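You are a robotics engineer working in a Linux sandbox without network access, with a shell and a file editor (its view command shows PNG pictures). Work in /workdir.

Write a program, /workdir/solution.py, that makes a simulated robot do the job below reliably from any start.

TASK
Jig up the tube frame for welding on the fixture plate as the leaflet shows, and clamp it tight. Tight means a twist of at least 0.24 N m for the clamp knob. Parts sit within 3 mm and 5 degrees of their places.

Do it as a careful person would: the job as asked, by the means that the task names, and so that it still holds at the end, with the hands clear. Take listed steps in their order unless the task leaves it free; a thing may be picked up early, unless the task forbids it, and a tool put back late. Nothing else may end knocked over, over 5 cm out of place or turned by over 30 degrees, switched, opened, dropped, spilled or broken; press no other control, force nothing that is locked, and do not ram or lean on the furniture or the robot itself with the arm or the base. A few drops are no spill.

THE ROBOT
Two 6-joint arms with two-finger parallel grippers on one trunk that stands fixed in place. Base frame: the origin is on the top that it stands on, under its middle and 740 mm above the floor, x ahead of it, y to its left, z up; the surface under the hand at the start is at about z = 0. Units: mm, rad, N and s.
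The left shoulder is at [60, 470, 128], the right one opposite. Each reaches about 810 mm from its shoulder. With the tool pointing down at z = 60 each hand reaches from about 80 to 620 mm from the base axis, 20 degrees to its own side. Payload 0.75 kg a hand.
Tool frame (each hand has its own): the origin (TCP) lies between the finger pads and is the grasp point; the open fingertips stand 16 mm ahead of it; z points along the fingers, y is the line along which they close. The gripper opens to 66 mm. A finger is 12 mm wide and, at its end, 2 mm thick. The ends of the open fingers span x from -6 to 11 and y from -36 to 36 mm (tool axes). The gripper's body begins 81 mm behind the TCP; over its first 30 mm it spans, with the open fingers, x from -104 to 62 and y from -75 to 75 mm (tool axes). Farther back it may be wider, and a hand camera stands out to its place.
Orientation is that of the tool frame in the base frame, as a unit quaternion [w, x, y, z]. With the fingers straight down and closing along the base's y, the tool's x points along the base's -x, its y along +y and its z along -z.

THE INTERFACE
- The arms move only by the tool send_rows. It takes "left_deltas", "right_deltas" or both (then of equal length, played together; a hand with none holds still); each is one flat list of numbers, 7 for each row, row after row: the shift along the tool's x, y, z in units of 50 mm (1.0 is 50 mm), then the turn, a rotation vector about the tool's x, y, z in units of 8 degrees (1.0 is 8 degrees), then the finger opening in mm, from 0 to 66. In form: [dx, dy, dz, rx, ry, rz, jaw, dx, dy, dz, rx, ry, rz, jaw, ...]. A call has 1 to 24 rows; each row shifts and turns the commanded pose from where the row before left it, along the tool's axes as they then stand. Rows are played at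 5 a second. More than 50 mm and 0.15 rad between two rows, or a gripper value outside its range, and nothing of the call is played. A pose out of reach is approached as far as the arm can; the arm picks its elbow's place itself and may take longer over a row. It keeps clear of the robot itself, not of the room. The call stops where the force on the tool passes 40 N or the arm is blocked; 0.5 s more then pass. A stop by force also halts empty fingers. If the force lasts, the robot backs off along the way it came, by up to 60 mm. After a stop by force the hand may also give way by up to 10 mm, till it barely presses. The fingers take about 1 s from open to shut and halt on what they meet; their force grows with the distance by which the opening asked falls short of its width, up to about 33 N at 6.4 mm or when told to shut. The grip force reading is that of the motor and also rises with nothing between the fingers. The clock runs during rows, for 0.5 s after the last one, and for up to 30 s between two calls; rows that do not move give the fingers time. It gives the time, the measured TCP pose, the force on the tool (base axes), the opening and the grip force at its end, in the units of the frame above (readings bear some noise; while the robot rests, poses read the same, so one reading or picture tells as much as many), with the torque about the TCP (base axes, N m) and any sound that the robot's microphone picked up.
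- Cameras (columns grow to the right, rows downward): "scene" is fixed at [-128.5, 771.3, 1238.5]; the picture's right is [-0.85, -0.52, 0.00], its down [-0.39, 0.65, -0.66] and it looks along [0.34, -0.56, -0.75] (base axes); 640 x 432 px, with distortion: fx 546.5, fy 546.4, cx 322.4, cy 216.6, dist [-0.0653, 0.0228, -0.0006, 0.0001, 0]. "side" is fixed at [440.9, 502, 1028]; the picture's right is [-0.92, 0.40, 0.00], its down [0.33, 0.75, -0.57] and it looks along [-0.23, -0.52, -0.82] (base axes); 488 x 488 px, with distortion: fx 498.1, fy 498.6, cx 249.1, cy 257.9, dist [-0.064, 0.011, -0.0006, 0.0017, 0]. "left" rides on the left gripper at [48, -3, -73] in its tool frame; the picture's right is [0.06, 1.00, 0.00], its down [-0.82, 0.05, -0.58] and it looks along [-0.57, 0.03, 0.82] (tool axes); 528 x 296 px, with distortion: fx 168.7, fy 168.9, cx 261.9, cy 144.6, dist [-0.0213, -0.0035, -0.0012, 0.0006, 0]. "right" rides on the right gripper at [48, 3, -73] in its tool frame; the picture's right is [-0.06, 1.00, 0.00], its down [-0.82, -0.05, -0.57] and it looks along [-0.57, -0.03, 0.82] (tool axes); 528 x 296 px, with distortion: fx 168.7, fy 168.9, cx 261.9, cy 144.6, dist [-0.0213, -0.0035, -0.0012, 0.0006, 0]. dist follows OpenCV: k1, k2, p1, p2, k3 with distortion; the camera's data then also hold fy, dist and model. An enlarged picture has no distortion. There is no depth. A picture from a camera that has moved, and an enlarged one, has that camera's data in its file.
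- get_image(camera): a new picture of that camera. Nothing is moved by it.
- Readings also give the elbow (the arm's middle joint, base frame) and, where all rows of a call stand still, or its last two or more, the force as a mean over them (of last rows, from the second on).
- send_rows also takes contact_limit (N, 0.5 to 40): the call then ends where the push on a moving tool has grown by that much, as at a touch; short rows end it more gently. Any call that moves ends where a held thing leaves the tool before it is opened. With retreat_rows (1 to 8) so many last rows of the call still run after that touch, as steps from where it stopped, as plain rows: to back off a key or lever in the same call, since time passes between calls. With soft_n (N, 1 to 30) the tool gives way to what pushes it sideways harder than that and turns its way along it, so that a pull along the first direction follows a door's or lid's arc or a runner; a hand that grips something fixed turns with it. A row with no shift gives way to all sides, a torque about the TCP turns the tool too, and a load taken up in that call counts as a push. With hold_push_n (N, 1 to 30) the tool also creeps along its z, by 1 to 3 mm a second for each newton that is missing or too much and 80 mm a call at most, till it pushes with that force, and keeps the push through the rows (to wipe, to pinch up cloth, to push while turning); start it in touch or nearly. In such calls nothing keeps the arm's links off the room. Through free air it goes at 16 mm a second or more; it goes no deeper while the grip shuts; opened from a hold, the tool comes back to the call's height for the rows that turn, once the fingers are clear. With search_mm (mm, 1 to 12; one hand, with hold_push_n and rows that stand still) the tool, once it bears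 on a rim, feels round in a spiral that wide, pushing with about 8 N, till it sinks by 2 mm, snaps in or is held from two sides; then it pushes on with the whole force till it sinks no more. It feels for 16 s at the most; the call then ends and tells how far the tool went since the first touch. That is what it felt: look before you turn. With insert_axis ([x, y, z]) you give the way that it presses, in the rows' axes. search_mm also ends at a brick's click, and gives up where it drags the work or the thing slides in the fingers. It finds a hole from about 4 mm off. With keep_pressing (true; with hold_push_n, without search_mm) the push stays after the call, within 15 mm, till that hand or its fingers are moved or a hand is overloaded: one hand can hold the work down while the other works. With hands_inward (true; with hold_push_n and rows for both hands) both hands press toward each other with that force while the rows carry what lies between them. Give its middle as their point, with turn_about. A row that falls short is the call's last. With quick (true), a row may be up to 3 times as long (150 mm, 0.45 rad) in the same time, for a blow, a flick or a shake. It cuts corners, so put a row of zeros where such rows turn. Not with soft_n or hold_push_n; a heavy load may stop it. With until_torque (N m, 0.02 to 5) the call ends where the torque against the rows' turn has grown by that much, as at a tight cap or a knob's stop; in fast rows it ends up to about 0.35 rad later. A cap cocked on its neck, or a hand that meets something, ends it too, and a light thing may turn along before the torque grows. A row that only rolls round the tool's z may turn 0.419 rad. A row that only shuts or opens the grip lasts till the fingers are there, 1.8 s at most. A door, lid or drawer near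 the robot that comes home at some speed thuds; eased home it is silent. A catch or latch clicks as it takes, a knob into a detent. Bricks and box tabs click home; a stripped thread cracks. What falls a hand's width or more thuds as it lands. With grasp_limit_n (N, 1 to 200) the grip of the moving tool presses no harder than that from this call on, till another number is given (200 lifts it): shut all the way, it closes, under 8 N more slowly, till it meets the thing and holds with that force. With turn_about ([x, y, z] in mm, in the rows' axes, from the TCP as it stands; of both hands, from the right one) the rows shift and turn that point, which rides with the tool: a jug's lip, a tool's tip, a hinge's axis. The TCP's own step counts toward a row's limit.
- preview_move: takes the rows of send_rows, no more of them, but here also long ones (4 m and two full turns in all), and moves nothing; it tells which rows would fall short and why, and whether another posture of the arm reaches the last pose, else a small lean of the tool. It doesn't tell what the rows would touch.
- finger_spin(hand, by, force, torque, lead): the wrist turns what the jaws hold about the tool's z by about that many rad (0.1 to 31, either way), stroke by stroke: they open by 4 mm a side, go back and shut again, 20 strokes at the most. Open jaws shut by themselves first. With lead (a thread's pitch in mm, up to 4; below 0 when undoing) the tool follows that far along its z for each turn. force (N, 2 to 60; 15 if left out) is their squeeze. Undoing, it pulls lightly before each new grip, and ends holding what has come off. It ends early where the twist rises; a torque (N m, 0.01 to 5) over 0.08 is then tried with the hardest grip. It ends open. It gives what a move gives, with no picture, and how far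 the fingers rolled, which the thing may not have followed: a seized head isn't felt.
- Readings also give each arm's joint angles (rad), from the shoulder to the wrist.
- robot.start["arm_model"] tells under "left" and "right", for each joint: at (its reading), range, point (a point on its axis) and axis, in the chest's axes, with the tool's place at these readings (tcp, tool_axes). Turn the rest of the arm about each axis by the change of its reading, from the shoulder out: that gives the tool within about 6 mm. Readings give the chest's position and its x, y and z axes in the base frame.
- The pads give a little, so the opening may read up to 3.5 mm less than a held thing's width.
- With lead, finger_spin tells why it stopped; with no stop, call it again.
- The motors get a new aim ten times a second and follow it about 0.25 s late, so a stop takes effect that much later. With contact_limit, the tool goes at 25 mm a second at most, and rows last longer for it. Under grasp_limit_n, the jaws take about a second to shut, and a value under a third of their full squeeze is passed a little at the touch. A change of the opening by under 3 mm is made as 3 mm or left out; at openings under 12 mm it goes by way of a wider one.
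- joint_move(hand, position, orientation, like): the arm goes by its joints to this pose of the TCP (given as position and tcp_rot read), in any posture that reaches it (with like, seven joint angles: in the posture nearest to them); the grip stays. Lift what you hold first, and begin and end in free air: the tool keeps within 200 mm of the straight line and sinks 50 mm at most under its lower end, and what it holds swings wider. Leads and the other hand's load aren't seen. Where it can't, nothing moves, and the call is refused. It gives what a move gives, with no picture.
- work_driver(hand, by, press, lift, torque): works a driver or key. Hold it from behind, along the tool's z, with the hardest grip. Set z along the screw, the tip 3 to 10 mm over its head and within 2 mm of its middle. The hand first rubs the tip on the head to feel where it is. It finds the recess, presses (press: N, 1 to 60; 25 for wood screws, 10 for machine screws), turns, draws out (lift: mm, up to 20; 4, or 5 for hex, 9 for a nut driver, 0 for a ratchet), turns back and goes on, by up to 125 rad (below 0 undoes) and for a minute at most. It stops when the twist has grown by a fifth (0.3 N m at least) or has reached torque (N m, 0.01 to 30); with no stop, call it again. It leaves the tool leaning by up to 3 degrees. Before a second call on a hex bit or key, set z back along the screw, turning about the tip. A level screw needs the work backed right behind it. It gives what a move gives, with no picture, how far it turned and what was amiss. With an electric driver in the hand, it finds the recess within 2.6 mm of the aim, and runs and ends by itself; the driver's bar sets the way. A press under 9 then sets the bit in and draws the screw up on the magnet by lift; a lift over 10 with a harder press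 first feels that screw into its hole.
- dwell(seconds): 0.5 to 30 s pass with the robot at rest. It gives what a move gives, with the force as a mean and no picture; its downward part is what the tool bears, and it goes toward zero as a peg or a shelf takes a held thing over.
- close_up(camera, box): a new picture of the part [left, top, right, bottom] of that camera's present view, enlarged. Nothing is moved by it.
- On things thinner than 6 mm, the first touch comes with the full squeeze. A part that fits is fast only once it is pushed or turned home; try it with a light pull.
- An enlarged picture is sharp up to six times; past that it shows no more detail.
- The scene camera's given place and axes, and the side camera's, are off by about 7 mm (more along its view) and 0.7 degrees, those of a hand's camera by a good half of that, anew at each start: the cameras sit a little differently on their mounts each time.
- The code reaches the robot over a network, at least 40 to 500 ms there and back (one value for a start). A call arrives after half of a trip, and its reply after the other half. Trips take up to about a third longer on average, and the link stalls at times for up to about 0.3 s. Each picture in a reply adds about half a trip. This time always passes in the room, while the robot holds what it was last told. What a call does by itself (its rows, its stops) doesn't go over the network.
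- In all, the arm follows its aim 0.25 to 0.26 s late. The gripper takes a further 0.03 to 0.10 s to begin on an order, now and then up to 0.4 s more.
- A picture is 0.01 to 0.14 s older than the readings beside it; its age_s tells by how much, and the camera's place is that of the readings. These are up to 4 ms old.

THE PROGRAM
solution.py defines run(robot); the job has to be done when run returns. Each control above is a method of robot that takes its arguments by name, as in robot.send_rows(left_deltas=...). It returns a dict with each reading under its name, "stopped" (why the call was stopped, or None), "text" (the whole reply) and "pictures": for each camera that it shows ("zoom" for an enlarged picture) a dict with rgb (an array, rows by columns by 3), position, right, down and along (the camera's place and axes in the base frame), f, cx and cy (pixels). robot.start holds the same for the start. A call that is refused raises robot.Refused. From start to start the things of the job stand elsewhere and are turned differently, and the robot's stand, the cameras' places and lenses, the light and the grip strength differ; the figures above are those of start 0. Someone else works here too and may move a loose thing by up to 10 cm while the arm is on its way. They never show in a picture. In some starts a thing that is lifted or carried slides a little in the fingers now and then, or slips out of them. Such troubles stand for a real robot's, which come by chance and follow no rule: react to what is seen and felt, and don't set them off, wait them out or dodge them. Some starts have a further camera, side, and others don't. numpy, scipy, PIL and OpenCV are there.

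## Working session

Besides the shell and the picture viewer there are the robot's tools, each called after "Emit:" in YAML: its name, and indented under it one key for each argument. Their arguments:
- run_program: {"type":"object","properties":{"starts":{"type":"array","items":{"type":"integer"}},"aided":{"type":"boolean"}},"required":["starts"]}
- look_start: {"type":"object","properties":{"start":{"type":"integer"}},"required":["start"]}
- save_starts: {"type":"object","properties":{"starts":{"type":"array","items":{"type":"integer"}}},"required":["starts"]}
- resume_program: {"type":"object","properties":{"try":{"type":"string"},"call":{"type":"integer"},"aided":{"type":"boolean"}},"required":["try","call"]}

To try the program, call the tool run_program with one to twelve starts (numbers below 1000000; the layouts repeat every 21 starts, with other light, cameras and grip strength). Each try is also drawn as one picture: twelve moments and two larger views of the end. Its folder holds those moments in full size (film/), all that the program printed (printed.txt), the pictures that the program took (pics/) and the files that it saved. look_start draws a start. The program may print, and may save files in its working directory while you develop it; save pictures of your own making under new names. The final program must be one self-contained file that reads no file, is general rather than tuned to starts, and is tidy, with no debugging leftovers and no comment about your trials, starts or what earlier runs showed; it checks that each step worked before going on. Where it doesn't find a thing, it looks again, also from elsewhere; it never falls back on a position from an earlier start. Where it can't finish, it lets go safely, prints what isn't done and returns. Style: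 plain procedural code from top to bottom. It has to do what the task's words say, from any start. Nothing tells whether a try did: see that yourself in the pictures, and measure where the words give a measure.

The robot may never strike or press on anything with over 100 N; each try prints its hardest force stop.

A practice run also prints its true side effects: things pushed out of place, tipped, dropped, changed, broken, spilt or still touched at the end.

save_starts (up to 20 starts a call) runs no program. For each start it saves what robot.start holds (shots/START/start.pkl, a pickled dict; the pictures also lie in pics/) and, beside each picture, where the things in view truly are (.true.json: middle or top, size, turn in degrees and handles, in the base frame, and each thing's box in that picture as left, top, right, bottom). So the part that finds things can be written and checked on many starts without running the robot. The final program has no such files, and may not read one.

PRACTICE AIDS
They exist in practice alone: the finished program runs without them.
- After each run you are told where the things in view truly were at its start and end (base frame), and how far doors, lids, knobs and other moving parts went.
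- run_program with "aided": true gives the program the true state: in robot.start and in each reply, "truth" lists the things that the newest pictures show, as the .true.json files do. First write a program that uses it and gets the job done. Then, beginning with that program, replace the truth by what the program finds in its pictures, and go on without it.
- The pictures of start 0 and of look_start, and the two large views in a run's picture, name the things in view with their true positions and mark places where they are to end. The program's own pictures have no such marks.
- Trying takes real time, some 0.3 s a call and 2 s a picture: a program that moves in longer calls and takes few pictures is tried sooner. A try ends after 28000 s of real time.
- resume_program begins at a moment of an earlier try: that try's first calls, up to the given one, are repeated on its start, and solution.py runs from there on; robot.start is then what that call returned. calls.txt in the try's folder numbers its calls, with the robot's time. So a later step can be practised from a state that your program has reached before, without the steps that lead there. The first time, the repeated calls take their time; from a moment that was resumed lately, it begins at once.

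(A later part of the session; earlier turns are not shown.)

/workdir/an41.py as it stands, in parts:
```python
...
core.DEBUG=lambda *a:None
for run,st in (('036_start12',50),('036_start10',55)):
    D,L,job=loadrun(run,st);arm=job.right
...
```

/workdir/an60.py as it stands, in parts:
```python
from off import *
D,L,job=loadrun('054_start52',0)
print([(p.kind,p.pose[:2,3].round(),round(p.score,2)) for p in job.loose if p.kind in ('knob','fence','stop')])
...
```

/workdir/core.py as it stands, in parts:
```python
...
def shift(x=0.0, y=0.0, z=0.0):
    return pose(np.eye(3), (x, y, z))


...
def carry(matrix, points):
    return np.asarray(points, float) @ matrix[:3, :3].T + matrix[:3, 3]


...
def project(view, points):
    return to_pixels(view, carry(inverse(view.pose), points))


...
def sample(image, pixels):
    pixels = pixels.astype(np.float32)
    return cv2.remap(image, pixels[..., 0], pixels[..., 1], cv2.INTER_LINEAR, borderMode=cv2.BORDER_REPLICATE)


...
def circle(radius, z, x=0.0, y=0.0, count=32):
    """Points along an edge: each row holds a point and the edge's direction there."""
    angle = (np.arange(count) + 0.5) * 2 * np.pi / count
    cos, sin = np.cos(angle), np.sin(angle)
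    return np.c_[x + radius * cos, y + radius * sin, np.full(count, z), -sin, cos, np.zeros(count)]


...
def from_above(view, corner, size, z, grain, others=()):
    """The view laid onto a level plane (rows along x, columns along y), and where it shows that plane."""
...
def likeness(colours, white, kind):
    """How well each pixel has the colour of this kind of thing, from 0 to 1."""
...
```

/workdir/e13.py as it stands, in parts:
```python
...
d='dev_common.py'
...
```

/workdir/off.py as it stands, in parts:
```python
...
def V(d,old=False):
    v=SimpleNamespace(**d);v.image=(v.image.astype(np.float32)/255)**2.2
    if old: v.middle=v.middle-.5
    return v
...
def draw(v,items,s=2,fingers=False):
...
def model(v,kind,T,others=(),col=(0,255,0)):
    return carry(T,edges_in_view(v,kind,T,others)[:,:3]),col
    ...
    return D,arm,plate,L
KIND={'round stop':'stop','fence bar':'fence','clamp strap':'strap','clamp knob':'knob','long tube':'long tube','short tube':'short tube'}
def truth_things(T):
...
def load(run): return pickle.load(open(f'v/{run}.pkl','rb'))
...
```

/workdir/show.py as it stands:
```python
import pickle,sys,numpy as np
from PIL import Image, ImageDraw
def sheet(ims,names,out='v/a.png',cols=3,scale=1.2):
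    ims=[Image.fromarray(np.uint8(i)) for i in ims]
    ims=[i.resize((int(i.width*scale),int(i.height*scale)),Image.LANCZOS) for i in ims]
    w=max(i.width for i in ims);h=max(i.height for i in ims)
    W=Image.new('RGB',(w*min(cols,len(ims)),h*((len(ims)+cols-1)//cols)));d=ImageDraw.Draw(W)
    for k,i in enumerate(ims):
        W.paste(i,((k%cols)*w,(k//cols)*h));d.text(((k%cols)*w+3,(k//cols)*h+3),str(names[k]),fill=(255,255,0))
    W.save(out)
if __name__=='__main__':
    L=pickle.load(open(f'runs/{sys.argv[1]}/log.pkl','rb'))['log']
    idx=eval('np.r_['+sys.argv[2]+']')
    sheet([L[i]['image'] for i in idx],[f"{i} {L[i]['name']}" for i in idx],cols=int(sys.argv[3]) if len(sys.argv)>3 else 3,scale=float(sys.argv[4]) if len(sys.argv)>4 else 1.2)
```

View /workdir/v/a.png

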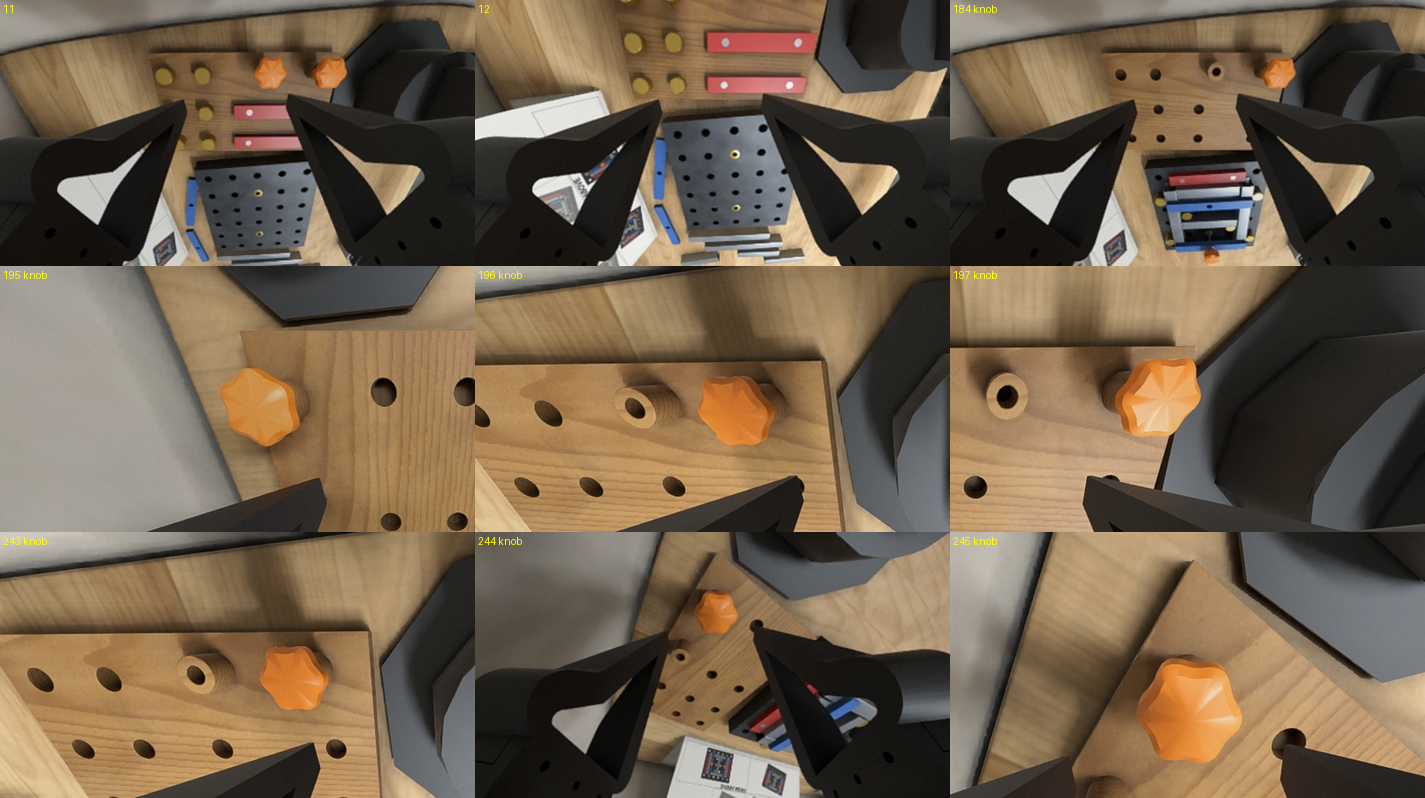

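```bash
cd /workdir && cat > an61.py <<'E'
from off import *
import glob,os
import core
out=[]
for run in sorted(glob.glob('runs/03[67]_start*')+glob.glob('runs/05[04]_start*')):
    run=run[5:]
    D=pickle.load(open(f'runs/{run}/log.pkl','rb'));job=pickle.load(open(f'runs/{run}/state_00.pkl','rb'))[0]
    first=[k for k,d in enumerate(D['log']) if d['name']=='stop'][0]
    L=[V(d) for d in D['log'][:first]]
    out.append((run,[d for d in D['log'][:first] if d.get('arm') and d['pose'][2,3]>200 and np.abs(d['focal'][0]-170)<30],[(p.kind,p.pose,p.score) for p in job.loose],job.plate.pose,job.right.wall))
pickle.dump(out,open('v/surveys.pkl','wb'))
E
python3 an61.py; cat > an62.py <<'E'
from off import *
for run,L,loose,plate,wall in pickle.load(open('v/surveys.pkl','rb')):
    v=V(min(L,key=lambda d:np.hypot(d['pose'][0,3]-330,d['pose'][1,3]+530)))
    knobs=[(T,s) for k,T,s in loose if k=='knob'];stops=[T for k,T,s in loose if k=='stop']
    def ab(p):
        c=sample(v.image,project(v,p)[None])[0];r,g,b=(np.log(c+.002)-v.white).T;return np.percentile(r-g,[15,85]),np.percentile(g-b,[15,85]),np.median(c[:,0])
    T=max(knobs,key=lambda k:k[0][0,3])[0] if knobs else None
    k=ab(carry(T,np.r_[circle(5,0)[:,:3],circle(12,0)[:,:3]]))
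    w=ab(carry(shift(T[0,3]+42,T[1,3],20),np.r_[circle(4,0)[:,:3],circle(9,0)[:,:3]]))
    st=ab(np.concatenate([carry(S,circle(6,0)[:,:3]) for S in stops if S[1,3]<-470]))
    print(run[:3],run[9:],len(loose),'K',*k[:2],'%.2f'%k[2],'W',*w[:2],'S',*st[:2],[round(float(s),2) for _,s in knobs],v.white[[0,2]])
E
python3 an62.py
```

```text
036 10 15 K [0.75 1.23] [1.4  2.09] 1.00 W [0.66 0.69] [0.91 0.96] S [0.49 0.52] [1.74 1.8 ] [0.58] [-0.04 -0.02]
036 11 17 K [1.23 1.34] [1.9 2.3] 0.70 W [0.7  0.74] [1.03 1.1 ] S [0.53 0.56] [1.81 1.91] [0.91, 0.87] [-0.01  0.14]
036 12 17 K [1.19 1.34] [1.39 2.1 ] 0.72 W [0.69 0.74] [0.94 1.01] S [0.52 0.56] [1.77 1.89] [0.83, 0.76] [-0.03  0.07]
036 13 17 K [1.28 1.4 ] [1.7  2.23] 0.50 W [0.7  0.75] [0.97 1.06] S [0.53 0.57] [1.81 1.88] [0.92, 0.9] [-0.1   0.11]
036 7 17 K [1.06 1.26] [1.39 2.08] 0.97 W [0.66 0.71] [0.94 1.03] S [0.5  0.55] [1.8  1.85] [0.79, 0.6] [-0.    0.01]
036 9 16 K [1.3 1.4] [1.82 2.33] 0.48 W [0.72 0.75] [1.01 1.09] S [0.54 0.57] [1.83 1.92] [0.91, 0.88] [-0.1   0.08]
037 16 16 K [1.22 1.34] [1.96 2.34] 0.71 W [0.7  0.73] [1.   1.09] S [0.51 0.54] [1.82 1.9 ] [0.88, 0.81] [-0.14  0.08]
037 17 17 K [1.15 1.34] [1.55 2.1 ] 0.80 W [0.68 0.74] [0.93 1.03] S [0.5  0.56] [1.76 1.88] [0.83, 0.71] [-0.    0.18]
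037 18 17 K [1.11 1.28] [1.76 2.37] 0.96 W [0.69 0.74] [1.04 1.11] S [0.48 0.54] [1.79 1.91] [0.85, 0.81] [-0.06 -0.02]
037 19 17 K [1.14 1.29] [1.42 2.04] 0.89 W [0.68 0.72] [0.94 0.99] S [0.52 0.54] [1.76 1.82] [0.84, 0.83] [-0.05  0.16]
037 21 17 K [1.24 1.35] [1.72 2.25] 0.72 W [0.71 0.77] [1.01 1.12] S [0.52 0.59] [1.62 1.92] [0.88, 0.86] [-0.03  0.08]
037 22 17 K [1.2  1.34] [1.62 2.16] 0.66 W [0.71 0.76] [0.95 1.  ] S [0.52 0.57] [1.78 1.84] [0.88, 0.79] [-0.17  0.16]
037 23 17 K [1.21 1.34] [1.59 2.21] 0.76 W [0.7  0.74] [1.   1.07] S [0.47 0.57] [1.46 1.92] [0.86, 0.84] [-0. -0.]
037 25 17 K [1.21 1.33] [1.91 2.33] 0.88 W [0.71 0.74] [1.01 1.07] S [0.49 0.55] [1.74 1.87] [0.88, 0.87] [-0.    0.04]
050 14 16 K [1.22 1.34] [1.77 2.33] 0.67 W [0.71 0.76] [1.02 1.08] S [0.46 0.56] [1.13 1.87] [0.9, 0.88] [-0.12  0.15]
050 15 17 K [1.23 1.4 ] [1.44 2.11] 0.51 W [0.7  0.73] [0.94 1.01] S [0.49 0.57] [1.19 1.84] [0.82, 0.82] [-0.12  0.19]
050 20 17 K [1.22 1.36] [1.53 2.14] 0.72 W [0.69 0.73] [0.98 1.04] S [0.52 0.55] [1.81 1.88] [0.85, 0.83] [0.   0.03]
050 24 17 K [1.16 1.36] [1.3  2.13] 0.72 W [0.68 0.74] [0.88 0.99] S [0.51 0.58] [1.72 1.87] [0.71, 0.67] [-0.09  0.08]
050 26 16 K [1.21 1.33] [2.02 2.41] 0.55 W [0.71 0.76] [1.03 1.11] S [0.49 0.56] [1.84 1.91] [0.88, 0.87] [-0.09  0.12]
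050 27 16 K [1.34 1.42] [2.02 2.4 ] 0.63 W [0.71 0.77] [1.03 1.13] S [0.52 0.59] [1.69 1.9 ] [0.92, 0.9] [-0.13  0.1 ]
050 28 17 K [1.03 1.28] [1.55 2.25] 0.99 W [0.67 0.71] [0.96 1.01] S [0.49 0.55] [1.78 1.86] [0.77, 0.6] [-0.13  0.08]
050 29 17 K [1.24 1.37] [1.62 2.16] 0.63 W [0.69 0.75] [1.   1.07] S [0.52 0.57] [1.77 1.88] [0.88, 0.86] [0.  0.1]
050 30 17 K [1.24 1.36] [1.73 2.26] 0.68 W [0.71 0.75] [1.   1.09] S [0.54 0.58] [1.76 1.87] [0.85, 0.81] [-0.07  0.2 ]
050 31 17 K [1.11 1.34] [1.31 2.11] 0.73 W [0.68 0.71] [0.91 0.97] S [0.52 0.55] [1.8  1.87] [0.57, 0.51] [0.02 0.03]
050 32 17 K [1.25 1.35] [1.8  2.27] 0.80 W [0.71 0.74] [1.02 1.08] S [0.54 0.57] [1.8  1.87] [0.87, 0.8] [-0.07 -0.01]
050 8 17 K [1.23 1.36] [1.62 2.19] 0.68 W [0.7  0.73] [1.   1.05] S [0.52 0.56] [1.76 1.84] [0.87, 0.86] [-0.09  0.19]
054 36 17 K [1.14 1.32] [1.36 2.07] 0.88 W [0.66 0.71] [0.94 0.99] S [0.48 0.55] [1.1  1.84] [0.76, 0.74] [0.02 0.03]
054 40 16 K [1.09 1.27] [1.4 2.1] 0.62 W [0.66 0.71] [0.95 1.02] S [0.49 0.52] [1.78 1.85] [0.78, 0.76] [-0.22  0.23]Traceback (most recent call last):
  File "/workdir/an62.py", line 8, in <module>
    k=ab(carry(T,np.r_[circle(5,0)[:,:3],circle(12,0)[:,:3]]))
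         ~~~~~^^^^^^^^^^^^^^^^^^^^^^^^^^^^^^^^^^^^^^^^^^^^^^^
  File "/workdir/core.py", line 58, in carry
    return np.asarray(points, float) @ matrix[:3, :3].T + matrix[:3, 3]
                                       ~~~~~~^^^^^^^^
TypeError: 'NoneType' object is not subscriptable
```

```bash
cd /workdir && cat > an63.py <<'E'
from off import *
ims=[];names=[]
for run,L,loose,plate,wall in pickle.load(open('v/surveys.pkl','rb')):
    if len(loose)<17 or run in('050_start31',):
        import collections
        c=collections.Counter(k for k,_,_ in loose);print(run,{k:n-c[k] for k,n in {'stop':6,'fence':2,'long tube':2,'short tube':3,'strap':2,'knob':2}.items() if c[k]!=n})
    if run not in ('036_start10','050_start31','054_start45','054_start52','036_start7','050_start28'): continue
    v=V(min(L,key=lambda d:np.hypot(d['pose'][0,3]-330,d['pose'][1,3]+530)))
    top,seen=from_above(v,np.array([160.,-570]),np.array([180,110]),75,.5)
    r,g,b=np.moveaxis(np.log(top+.002)-v.white,-1,0)
    g3=lambda a:np.uint8(np.clip(a,0,1)[...,None].repeat(3,2)*255)
    ims+=[np.uint8(np.clip(top,0,1)**(1/2.2)*255),g3(likeness(top,v.white,'knob')),g3((r-g)/1.5),g3((g-b)/2.4)];names+=[run,'like','warm','yellow']
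sheet([i.swapaxes(0,1) for i in ims],names,cols=4,scale=.9)
E
python3 an63.py
```

```text
036_start10 {'short tube': 1, 'knob': 1}
036_start9 {'short tube': 1}
037_start16 {'short tube': 1}
050_start14 {'short tube': 1}
050_start26 {'strap': 1}
050_start27 {'short tube': 1}
050_start31 {}
054_start40 {'short tube': 1}
054_start45 {'knob': 2}
054_start52 {'short tube': 1, 'knob': 1}
```

View /workdir/v/a.png

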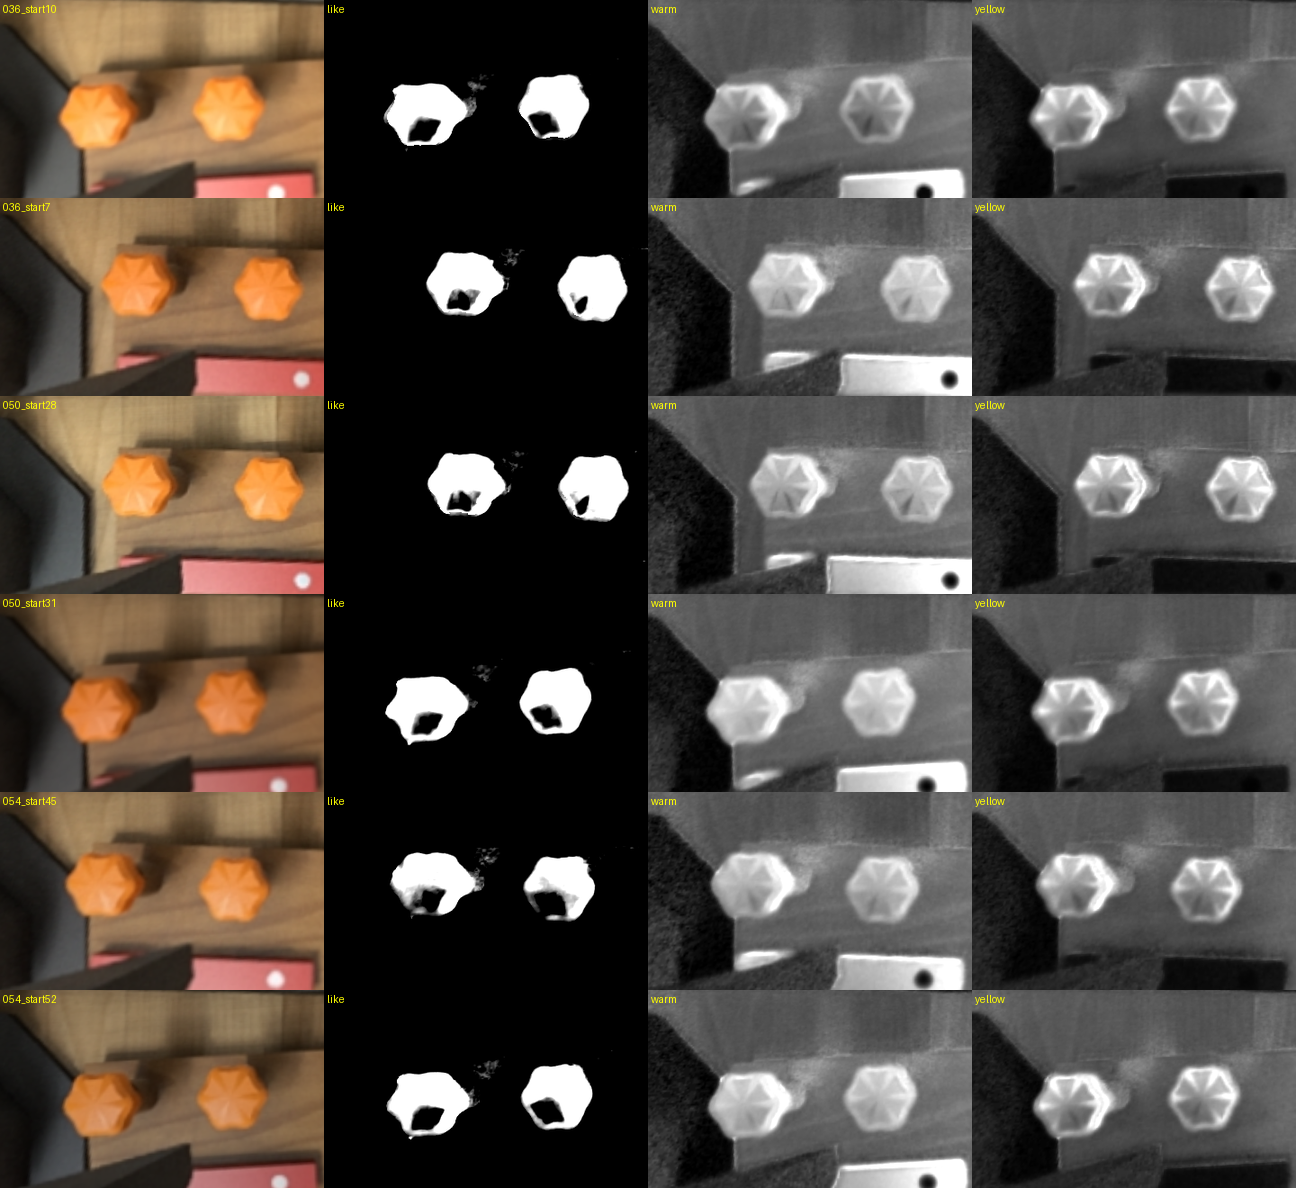

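```bash
cd /workdir; for s in 50 47; do echo == $s; awk '/STATE 15 /,0' runs/054_start$s/notes.txt | grep -vE "twist|anchor|preview" | cut -c1-130 | head -${N:-75} | awk -v s=$s '{print}' > v/n$s.txt; done; grep -n -B26 -A8 "FAIL" v/n50.txt | cut -c1-120; echo; head -50 v/n47.txt
```

```text
== 50
== 47
1-350 STATE 15 call 541
2-351 examine knob sh0.73 n94 #152
3-355 grasp knob [-0.6 -0.3 -1.3 0.1 -0.0 -0.3] 34.6 pitch 35 yaw -90
4-355 grip knob sh0.78 n78 #153 [-0.3 0.3 0.5 0.0 0.1 -0.0] / 0.78 0.78
5-358 bring knob [1.1 -0.1 0.2 1.1 -0.1 0.2] 2.8
6-358 trim plate sh0.72 n31 #154 [0.3 0.4 -0.2 -0.0 0.0 0.0]
7-358 grip knob sh0.88 n153 #155 [0.5 -0.1 -0.2 0.1 0.3 -0.1] / 0.88 0.87
8-358 strap knob sh1.00 n211 #155 [0.5 -0.2 0.0 -0.0 0.0 0.1]
9-359 bring knob [0.1 0.6 -0.7 0.1 0.6 -0.7] 3.2
10-360 bring knob [0.6 -0.8 -1.2 0.6 -0.8 -1.2] 1.1
11-361 bring knob [0.2 -0.5 -1.1 0.2 -0.5 -1.1] 3.2
12-362 bring knob [1.1 -0.7 -0.8 1.1 -0.7 -0.8] 3.4
13-363 bring knob [0.5 -1.2 -0.5 0.5 -1.2 -0.5] 4.0
14-364 bring knob [0.3 -0.4 4.1 0.3 -0.4 4.1] 9.9
15-364 seated knob [0.1 -0.6 1.6 0.2 -0.2 0.2]
16-368 trim plate sh0.80 n74 #156 [-0.1 0.5 0.1 0.0 0.0 -0.0]
17-368 measure knob sh0.44 n56 #157 [0.1 -1.5 0.6 1.0 -0.1 0.1] [-0.0 73.5 68.6]
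18:368 FAIL knob the knob does not sit call 568
19-368 STATE 51 call 568
20-372 pin knob sh0.64 n298 #162 [302.4 -130.3 94.5] [1.0 2.7 56.9] -2.7
21-373 trim plate sh0.89 n121 #163 [-0.1 -0.0 0.0 0.0 0.1 0.0]
22-373 measure strap sh0.98 n182 #164 [1.6 1.0 -0.5 -0.0 0.1 -0.0] [1.6 -74.0 34.5]
23-377 measure knob sh0.53 n63 #165 [0.1 0.2 -0.3 1.0 0.3 0.2] [0.2 74.3 68.6]
24-382 measure knob sh0.82 n93 #166 [0.2 0.9 -1.4 0.1 0.0 38.2] [0.4 75.2 67.2]
25-387 measure knob sh0.79 n90 #167 [0.0 -0.1 -1.2 0.2 0.0 22.9] [0.5 75.0 66.0]
26-392 measure knob sh0.69 n81 #168 [-0.1 -0.1 -1.0 0.2 -0.0 5.3] [0.4 75.0 65.0]

360 STATE 15 call 550
361 examine knob sh0.73 n93 #152
366 grasp knob [-1.5 -2.1 0.4 0.2 0.1 -0.1] 34.7 pitch 35 yaw -90
366 grip knob sh0.73 n79 #153 [-0.2 -0.4 -0.0 0.0 0.1 0.1] / 0.73 0.73
369 bring knob [-0.3 -0.7 0.6 -0.3 -0.7 0.6] -1.7
369 trim plate sh0.82 n50 #154 [0.3 0.7 0.1 -0.0 -0.0 -0.0]
369 grip knob sh0.89 n160 #155 [0.6 -0.5 -0.2 0.1 0.3 -0.1] / 0.89 0.88
369 strap knob sh0.90 n175 #155 [0.7 0.1 -0.0 -0.0 0.0 -0.1]
370 bring knob [-0.2 0.2 -0.2 -0.2 0.2 -0.2] -0.7
371 bring knob [0.0 -0.2 -0.0 0.0 -0.2 -0.0] 1.1
372 bring knob [1.3 1.9 2.9 1.3 1.9 2.9] 2.6
374 bring knob [0.3 0.0 -2.4 0.3 0.0 -2.4] -4.2
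374 trim plate sh0.46 n27 #156 [0.4 0.3 0.0 -0.0 -0.0 -0.0]
374 grip knob sh0.88 n158 #157 [0.0 0.1 -0.1 0.1 0.1 -0.1] / 0.88 0.87
374 strap knob sh0.15 n30 #157 [1.3 0.0 -0.0 -0.0 -0.0 -0.1]
375 bring knob [0.9 -0.4 0.4 0.9 -0.4 0.4] 3.0
376 bring knob [0.5 -0.1 3.3 0.5 -0.1 3.3] 3.9
378 bring knob [0.6 -2.0 -1.0 0.6 -2.0 -1.0] -3.8
378 trim plate sh0.46 n28 #158 [0.3 0.2 0.0 -0.0 -0.0 -0.0]
378 grip knob sh0.87 n157 #159 [0.0 0.0 -0.0 0.1 0.1 -0.1] / 0.87 0.87
378 strap knob sh0.22 n42 #159 [-0.1 -0.3 -0.0 -0.0 -0.0 -0.4]
379 bring knob [-0.2 0.7 0.1 -0.2 0.7 0.1] 3.4
380 bring knob [0.5 0.4 3.5 0.5 0.4 3.5] 13.0
382 bring knob [1.4 -0.9 -0.9 1.4 -0.9 -0.9] -5.1
382 trim plate sh0.49 n29 #160 [0.5 0.4 -0.0 0.0 -0.0 0.0]
382 grip knob sh0.85 n152 #161 [0.2 0.2 0.1 0.0 0.1 -0.0] / 0.85 0.85
382 strap knob sh0.15 n29 #161 [0.7 -0.2 -0.0 0.0 -0.0 -0.4]
383 bring knob [0.2 1.0 1.0 0.2 1.0 1.0] 2.2
384 bring knob [0.7 1.4 3.2 0.7 1.4 3.2] 7.2
386 bring knob [0.1 0.6 0.5 0.1 0.6 0.5] -4.5
386 trim plate sh0.39 n24 #162 [0.5 0.2 0.2 -0.0 -0.0 0.0]
386 grip knob sh0.70 n127 #163 [-0.4 -0.1 -0.4 -0.0 0.2 0.1] / 0.70 0.77
386 strap knob sh0.21 n42 #163 [-0.4 -0.3 -0.0 0.0 -0.0 -0.7]
387 bring knob [1.3 -0.2 0.6 1.3 -0.2 0.6] 2.0
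388 bring knob [-0.9 0.5 -1.2 -0.9 0.5 -1.2] -6.8
389 bring knob [-0.1 -0.3 -0.3 -0.1 -0.3 -0.3] 2.1
390 bring knob [0.2 -0.5 3.5 0.2 -0.5 3.5] 18.3
392 bring knob [-0.7 0.9 -1.1 -0.7 0.9 -1.1] -4.9
392 trim plate sh0.60 n36 #164 [0.5 0.1 0.0 -0.0 -0.0 -0.0]
392 SLID knob sh0.80 n143 #165 [-0.1 -0.0 -0.0 0.0 2.8 0.0] / 0.51 0.80
392 strap knob sh0.16 n31 #165 [-0.0 -0.1 -0.0 0.0 -0.0 -0.5]
393 bring knob [0.7 1.6 -0.3 0.7 1.6 -0.3] 2.7
396 FAIL knob the knob does not go into its place call 610
396 STATE 51 call 610
398 bring knob [1.8 0.9 1.2 1.8 0.9 1.2] 5.2
399 bring knob [3.7 4.5 2.8 3.7 4.5 2.8] 8.3
403 trim plate sh0.89 n128 #167 [0.1 -0.1 -0.2 -0.0 -0.0 -0.0]
403 measure strap sh0.36 n67 #168 [1.1 -7.3 0.1 0.1 0.0 -3.7] [1.1 67.7 35.1]
403 FAIL knob a strap has shifted call 623
403 STATE 52 call 623
```

```bash
cd /workdir && cat > an64.py <<'E'
import glob,re,collections,numpy as np
S=collections.defaultdict(list)
for f in sorted(glob.glob('runs/03[67]_start*/notes.txt')+glob.glob('runs/04[7-9]_*/notes.txt')+glob.glob('runs/05[04]_start*/notes.txt')):
    prev=''
    for l in open(f):
        m=re.match(r'(\d+) (grip|SLID|strap|examine|measure|pin) ([a-z ]+) sh([\d.]+) n(\d+) (#\d+)',l)
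        if m:
            tag=m[2] if m[2]!='SLID' else 'grip'
            if tag=='grip' and ' grasp ' in prev: tag='grip0'
            S[tag,m[3]].append((float(m[4]),int(m[5]),f[5:8]+'_'+f[14:-10],m[6]))
        prev=l
for k in sorted(S):
    v=sorted(S[k]);sh=np.array([x[0] for x in v])
    if k[0] in('grip','grip0','strap','pin') or k[1] in('knob','stop'): print(k,len(v),np.percentile(sh,[2,10,50]).round(2),' '.join('%.2f/%d:%s%s'%x for x in v[:4]))
E
python3 an64.py; grep -B6 -A3 FAIL runs/054_start48/notes.txt runs/054_start45/notes.txt -h | grep -v anchor | cut -c1-150
```

```text
('examine', 'knob') 77 [0.24 0.56 0.73] 0.19/39:047_19#70 0.20/39:054_52#245 0.28/36:036_10#180 0.33/43:036_10#197
('examine', 'stop') 233 [0.31 0.59 0.85] 0.08/9:048_12#74 0.28/29:048_12#60 0.29/20:054_48#65 0.29/29:048_12#54
('grip', 'fence') 69 [0.73 0.75 0.79] 0.72/92:054_50#68 0.73/94:054_50#75 0.73/97:050_20#83 0.74/95:050_32#75
('grip', 'knob') 95 [0.45 0.72 0.83] 0.25/44:054_52#248 0.41/73:050_14#155 0.45/82:036_13#173 0.54/98:036_11#163
('grip', 'long tube') 65 [0.59 0.69 0.85] 0.33/35:037_25#82 0.59/64:037_18#90 0.60/68:036_11#82 0.61/69:036_7#82
('grip', 'short tube') 104 [0.67 0.72 0.82] 0.64/59:050_14#128 0.65/58:050_20#132 0.67/62:054_36#119 0.68/63:036_10#150
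('grip', 'stop') 211 [0.81 0.86 0.93] 0.31/33:049_7#100 0.42/31:048_12#24 0.45/33:048_12#106 0.71/65:048_12#92
('grip', 'strap') 68 [0.65 0.96 1.  ] 0.31/35:054_45#144 0.61/72:036_10#163 0.74/81:054_52#139 0.78/91:050_26#156
('grip0', 'fence') 77 [0.37 0.68 0.74] 0.10/9:049_7#123 0.36/65:049_7#121 0.38/32:049_7#135 0.39/51:054_40#73
('grip0', 'knob') 73 [0.37 0.41 0.73] 0.23/40:054_52#246 0.37/52:047_19#77 0.38/40:036_9#154 0.38/40:036_9#167
('grip0', 'long tube') 67 [0.73 0.77 0.83] 0.53/27:050_26#103 0.73/78:037_19#87 0.74/77:054_36#87 0.74/78:037_22#80
('grip0', 'short tube') 193 [0.39 0.62 0.76] 0.24/22:036_7#116 0.34/31:037_22#104 0.35/31:050_8#115 0.36/33:036_7#106
('grip0', 'stop') 220 [0.7  0.8  0.91] 0.42/30:048_12#22 0.56/35:036_9#31 0.57/40:048_12#104 0.65/61:036_10#46
('grip0', 'strap') 67 [0.96 0.98 1.  ] 0.96/105:054_50#146 0.96/109:037_17#139 0.96/110:054_45#142 0.97/115:037_23#124
('measure', 'knob') 456 [0.66 0.69 0.75] 0.31/38:054_52#250 0.44/56:054_50#157 0.53/63:054_50#165 0.61/78:036_7#144
('measure', 'stop') 211 [0.82 0.88 0.93] 0.31/27:048_12#26 0.50/51:048_12#108 0.81/55:050_27#49 0.81/82:054_40#49
('pin', 'fence') 6 [0.57 0.62 0.72] 0.56/509:049_7#116 0.68/574:049_7#128 0.71/553:050_15#71 0.74/397:037_17#78
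('pin', 'knob') 21 [0.26 0.3  0.57] 0.25/116:054_52#208 0.27/125:054_52#197 0.30/115:047_19#2 0.39/172:054_52#243
('pin', 'long tube') 4 [0.7  0.71 0.74] 0.70/376:050_26#100 0.72/391:037_18#85 0.75/404:054_45#91 0.81/439:050_26#89
('pin', 'short tube') 7 [0.61 0.63 0.64] 0.61/207:050_20#127 0.64/218:036_13#119 0.64/218:054_47#111 0.64/220:037_16#110
('pin', 'stop') 21 [0.59 0.65 0.74] 0.55/211:048_12#45 0.64/237:048_12#113 0.65/244:036_10#43 0.68/216:050_30#63
('pin', 'strap') 6 [0.88 0.88 0.94] 0.88/288:036_10#158 0.88/634:054_47#173 0.91/675:054_52#282 0.97/662:054_36#128
('strap', 'knob') 95 [0.16 0.33 0.97] 0.15/29:054_47#161 0.15/30:054_47#157 0.16/31:054_47#165 0.21/42:054_47#163
91 trim plate sh0.98 n237 #48 [-0.1 -0.1 -0.1 -0.0 0.0 0.0]
91 measure stop sh0.90 n91 #49 [-0.2 0.2 -0.2 0.1 0.1 2.0] [49.8 -24.8 19.8]
91 STATE 4 call 153
92 examine stop sh0.31 n22 #51
92 FAIL stop the stop is not where it was call 157
92 STATE 50 call 157
--
113 trim plate sh0.97 n64 #62 [0.1 -0.3 -0.1 0.0 0.0 -0.0]
113 measure stop sh0.93 n67 #63 [0.3 0.4 -0.2 -0.5 -0.1 1.0] [100.3 -74.6 19.8]
113 STATE 5 call 196
114 examine stop sh0.29 n20 #65
114 FAIL stop the stop is not where it was call 200
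114 STATE 51 call 200
--
178 trim plate sh0.81 n149 #83 [-0.2 0.3 0.4 -0.1 0.0 0.0]
178 measure long tube sh1.00 n180 #84 [-1.5 0.8 -0.1 0.2 -0.2 0.4] [75.8 1.5 24.9]
178 STATE 9 call 286
179 examine long tube sh0.78 n213 #86
183 FAIL long tube something is in the way of the fingers call 295
183 STATE 50 call 295
```

```bash
cd /workdir && cat > an65.py <<'E'
from off import *
ims=[];names=[]
for a in sys.argv[1].split(','):
    run,i=a.split('#');run=run.replace('_','_start');i=int(i)
    d=pickle.load(open(f'runs/{run}/log.pkl','rb'))['log'][i];v=V(d)
    im=draw(v,[model(v,k,T) for k,T in d.get('fits',[])],s=1);ims.append(im);names.append(a)
sheet(ims,names,cols=int(sys.argv[2]),scale=float(sys.argv[3]))
E
python3 an65.py 054_48#51,054_48#65,054_45#144,037_25#82,050_14#155,036_13#173,036_10#180,036_10#197,054_47#157 3 0.95; sed -n '/STATE 9 /,/STATE 10 /p' runs/054_start45/notes.txt | grep -v anchor | head -12 | cut -c1-150;  grep -B3 -A8 '#144' runs/054_start45/notes.txt | cut -c1-130
```

```text
178 STATE 9 call 286
179 examine long tube sh0.78 n213 #86
183 FAIL long tube something is in the way of the fingers call 295
183 STATE 50 call 295
189 pin long tube sh0.75 n404 #91 [234.5 52.0 11.6] [-0.2 -0.0 57.0] -1.9
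191 examine long tube sh0.80 n195 #93
197 grasp long tube [-1.5 0.1 -3.1 -0.3 -0.3 -0.1] 24.4 pitch 0 yaw -2
197 grip long tube sh0.87 n90 #94 [-0.0 0.9 -0.3 0.0 -0.2 -0.3] / 0.87 0.87
200 bring long tube [0.7 0.2 -0.7 0.7 0.6 -2.1] 1.4
200 trim plate sh0.99 n67 #95 [0.3 -0.3 0.0 0.0 -0.1 -0.0]
200 grip long tube sh0.90 n94 #96 [0.1 0.1 0.2 0.0 0.3 -0.1] / 0.90 0.90
201 bring long tube [1.1 -0.5 -0.1 1.1 0.5 -0.9] 1.1
338 grip strap sh0.96 n110 #142 [0.3 -1.2 -0.2 0.0 0.1 -0.1] / 0.96 0.96
341 bring strap [-0.6 0.2 -1.1 -0.6 -0.4 -1.2] 2.0
341 trim plate sh0.97 n38 #143 [-0.0 0.2 0.0 0.0 -0.0 0.0]
341 grip strap sh0.31 n35 #144 [0.0 -0.2 0.0 -0.0 0.0 -0.0] / 0.31 0.46
342 bring strap [0.2 1.5 -1.8 0.2 0.6 -1.8] 1.8
343 bring strap [-1.3 -1.3 -0.3 -1.3 -0.6 -0.9] -9.0
344 bring strap [-0.3 -0.5 0.5 -0.3 -0.0 0.7] 1.1
345 bring strap [0.5 1.0 2.3 0.5 0.2 2.1] 16.7
345 seated strap [0.5 0.6 -0.3 0.0 0.1 -0.3]
349 trim plate sh0.92 n101 #145 [0.1 0.3 -0.0 -0.1 -0.1 0.1]
349 measure strap sh0.84 n157 #146 [-1.2 2.8 0.8 -0.0 -0.6 -0.3] [-1.2 -72.2 35.8]
349 STATE 15 call 538
```

View /workdir/v/a.png

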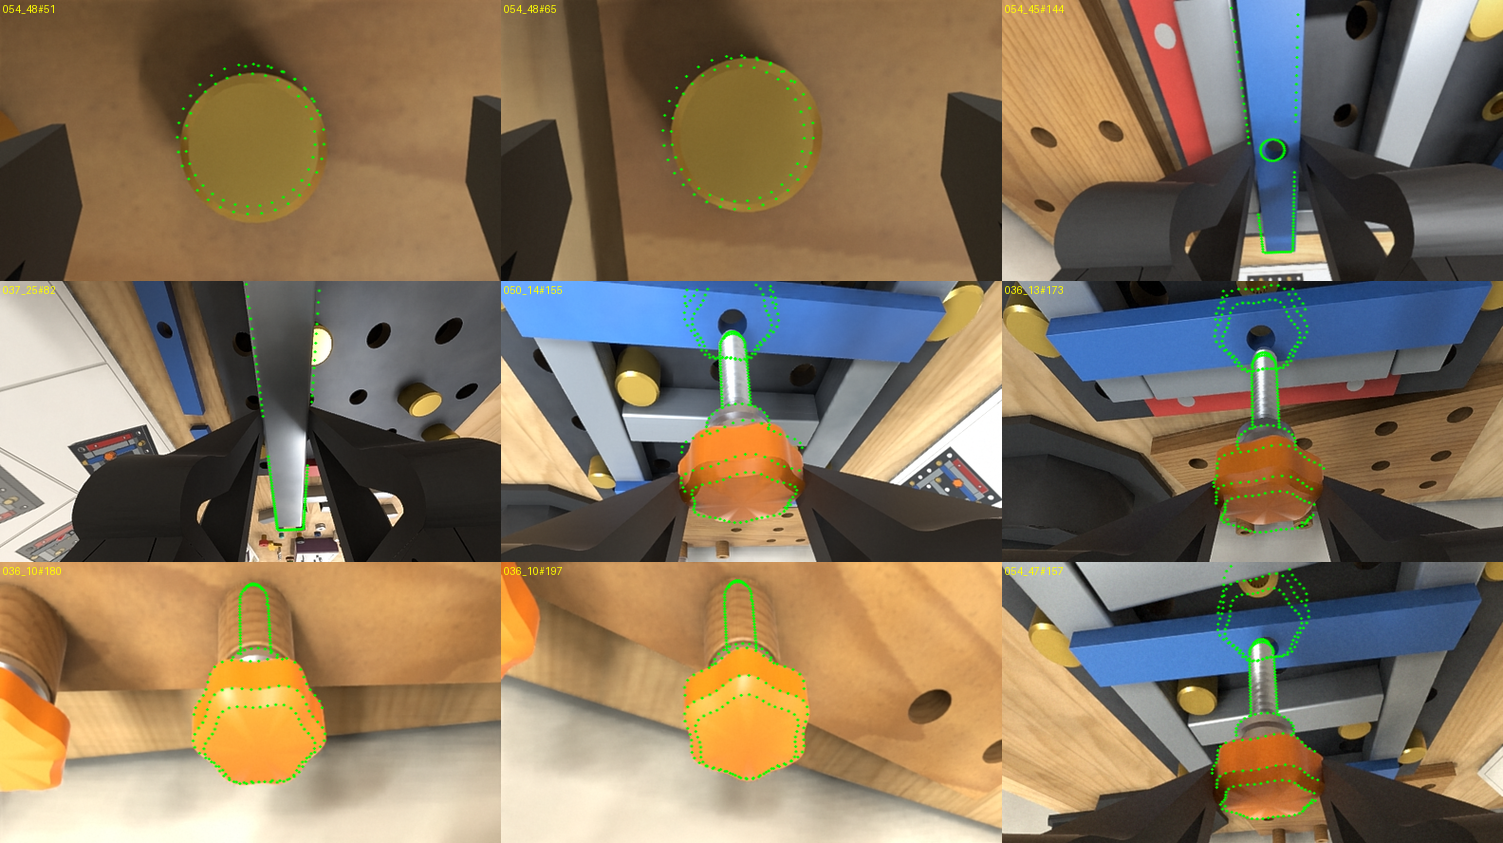

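```bash
cd /workdir && sed -n '/^def edges_in_view/,$p' src/b_vision.py
```

```text
def edges_in_view(view, kind, place, others):
    """The edge points of a thing, in its own frame, that this view can see."""
    shape = SHAPES[kind]
    eye = carry(inverse(place), view.pose[:3, 3])
    edges = np.concatenate([shape.edges] + [flanks(eye, *cylinder) for cylinder in shape.cylinders])
    for solid in shape.solids:
        edges = edges[~blocked(eye, edges[:, :3], solid, -0.15)]
    return edges[visible(view, carry(place, edges[:, :3]), others)]


# ---------------------------------------------------------------- fitting shapes to pictures

def contrast_across(view, local, ahead, reach):
    """Pixels of edge points, their normals, steps along these and the picture's slope and level there."""
    pixels = to_pixels(view, local)
    along = to_pixels(view, ahead) - pixels
    normals = along[:, ::-1] * [1, -1] / (np.linalg.norm(along, axis=1)[:, None] + 1e-9)
    steps = np.arange(-reach - 2.5, reach + 2.6, 0.5)
    profile = sample(view.image, pixels[:, None] + steps[None, :, None] * normals[:, None])
    slope = np.linalg.norm(ndimage.gaussian_filter1d(profile, 1.7, axis=1, order=1), axis=2) * 2
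    level = np.linalg.norm(ndimage.gaussian_filter1d(profile, 3.0, axis=1), axis=2) + 0.015
    return pixels, normals, steps, slope, level


def nearest_edges(view, local, ahead, reach):
    """For each point the best edge across it within reach (pixels): place, normal and clearness."""
    pixels, normals, steps, slope, level = contrast_across(view, local, ahead, reach)
    inner = slope[:, 1:-1]
    peak = (inner >= slope[:, :-2]) & (inner > slope[:, 2:]) & (np.abs(steps[1:-1]) <= reach)
    clear = np.where(peak, np.clip((inner / level[:, 1:-1] - 0.025) / 0.12, 0, 1), 0)
    best = (clear * np.exp(-(steps[1:-1] / reach) ** 2)).argmax(1)
    rows = np.arange(len(best))
    before, at, after = slope[rows, best], slope[rows, best + 1], slope[rows, best + 2]
    offset = steps[best + 1] + 0.25 * np.clip((before - after) / np.minimum(before - 2 * at + after, -1e-9), -1, 1)
    return pixels + normals * offset[:, None], normals, clear[rows, best]


def fit_pose(views, kind, start, spread, others=(), reaches=(2.5, 1.5, 1.0, 0.6, 0.4), expected=None, about=np.eye(4)):
    """Fit a thing's edges to the views. The spread (mm and degrees, about a frame that is given in the thing's own)
    says how far it may lie from the expected pose; the reaches (mm) say how far its edges are sought, round by round."""
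    expected = start if expected is None else expected
    seen_from = np.array([six_of(inverse(about) @ nudge(step) @ about) for step in np.eye(6) * 1e-4]).T / 1e-4
    stiffness = seen_from.T / np.r_[spread[:3], np.radians(spread[3:])] ** 2 @ seen_from
    place, result = start, SimpleNamespace(pose=start, share=0.0, count=0, information=np.zeros((6, 6)), marks=[])
    for reach in reaches:
        marks = []
        for view in views:
            edges = edges_in_view(view, kind, place, others)
            if len(edges):
                local = inverse(view.pose) @ place
                points = carry(local, edges[:, :3])
                scale = view.focal[0] / np.median(points[:, 2])
                span = max(1.5, round(2 * reach * scale) / 2)
                marks.append((view, edges[:, :3], span,
                              *nearest_edges(view, points, carry(local, edges[:, :3] + 0.1 * edges[:, 3:]), span)))
        if not marks:
            return result
        spans = np.concatenate([np.full(len(mark[1]), mark[2]) for mark in marks])
        clear = np.concatenate([mark[5] for mark in marks])
        for _ in range(3):
            errors = edge_errors(marks, place)
            slopes = np.array([(errors - edge_errors(marks, place @ nudge(step))) / step.sum()
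                               for step in np.diag([0.01] * 3 + [1e-4] * 3)]).T
            weights = clear / (1 + (3 * errors / spans) ** 2) ** 2 / (0.6 * spans) ** 2
            information = (slopes.T * weights) @ slopes
            pull = (slopes.T * weights) @ errors - stiffness @ six_of(inverse(expected) @ place)
            place = place @ nudge(np.linalg.solve(information + stiffness, pull))
        good = (clear > 0.15) & (np.abs(errors) < 0.6 * spans)
        result = SimpleNamespace(pose=place, share=good.mean(), count=good.sum(), information=information, marks=marks)
    return result


def edge_errors(marks, place):
    return np.concatenate([((found - project(view, carry(place, points))) * normals).sum(1)
                           for view, points, _, found, normals, _ in marks])


def from_above(view, corner, size, z, grain, others=()):
    """The view laid onto a level plane (rows along x, columns along y), and where it shows that plane."""
    grid = np.stack(np.meshgrid(*[corner[k] + grain * np.arange(int(size[k] / grain)) for k in (0, 1)], [z],
                                indexing="ij"), -1)[:, :, 0]
    coarse = grid[::2, ::2]
    seen = visible(view, coarse.reshape(-1, 3), others, 2).reshape(coarse.shape[:2])
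    seen = seen.repeat(2, 0).repeat(2, 1)[:grid.shape[0], :grid.shape[1]]
    return sample(view.image, project(view, grid)), seen
```

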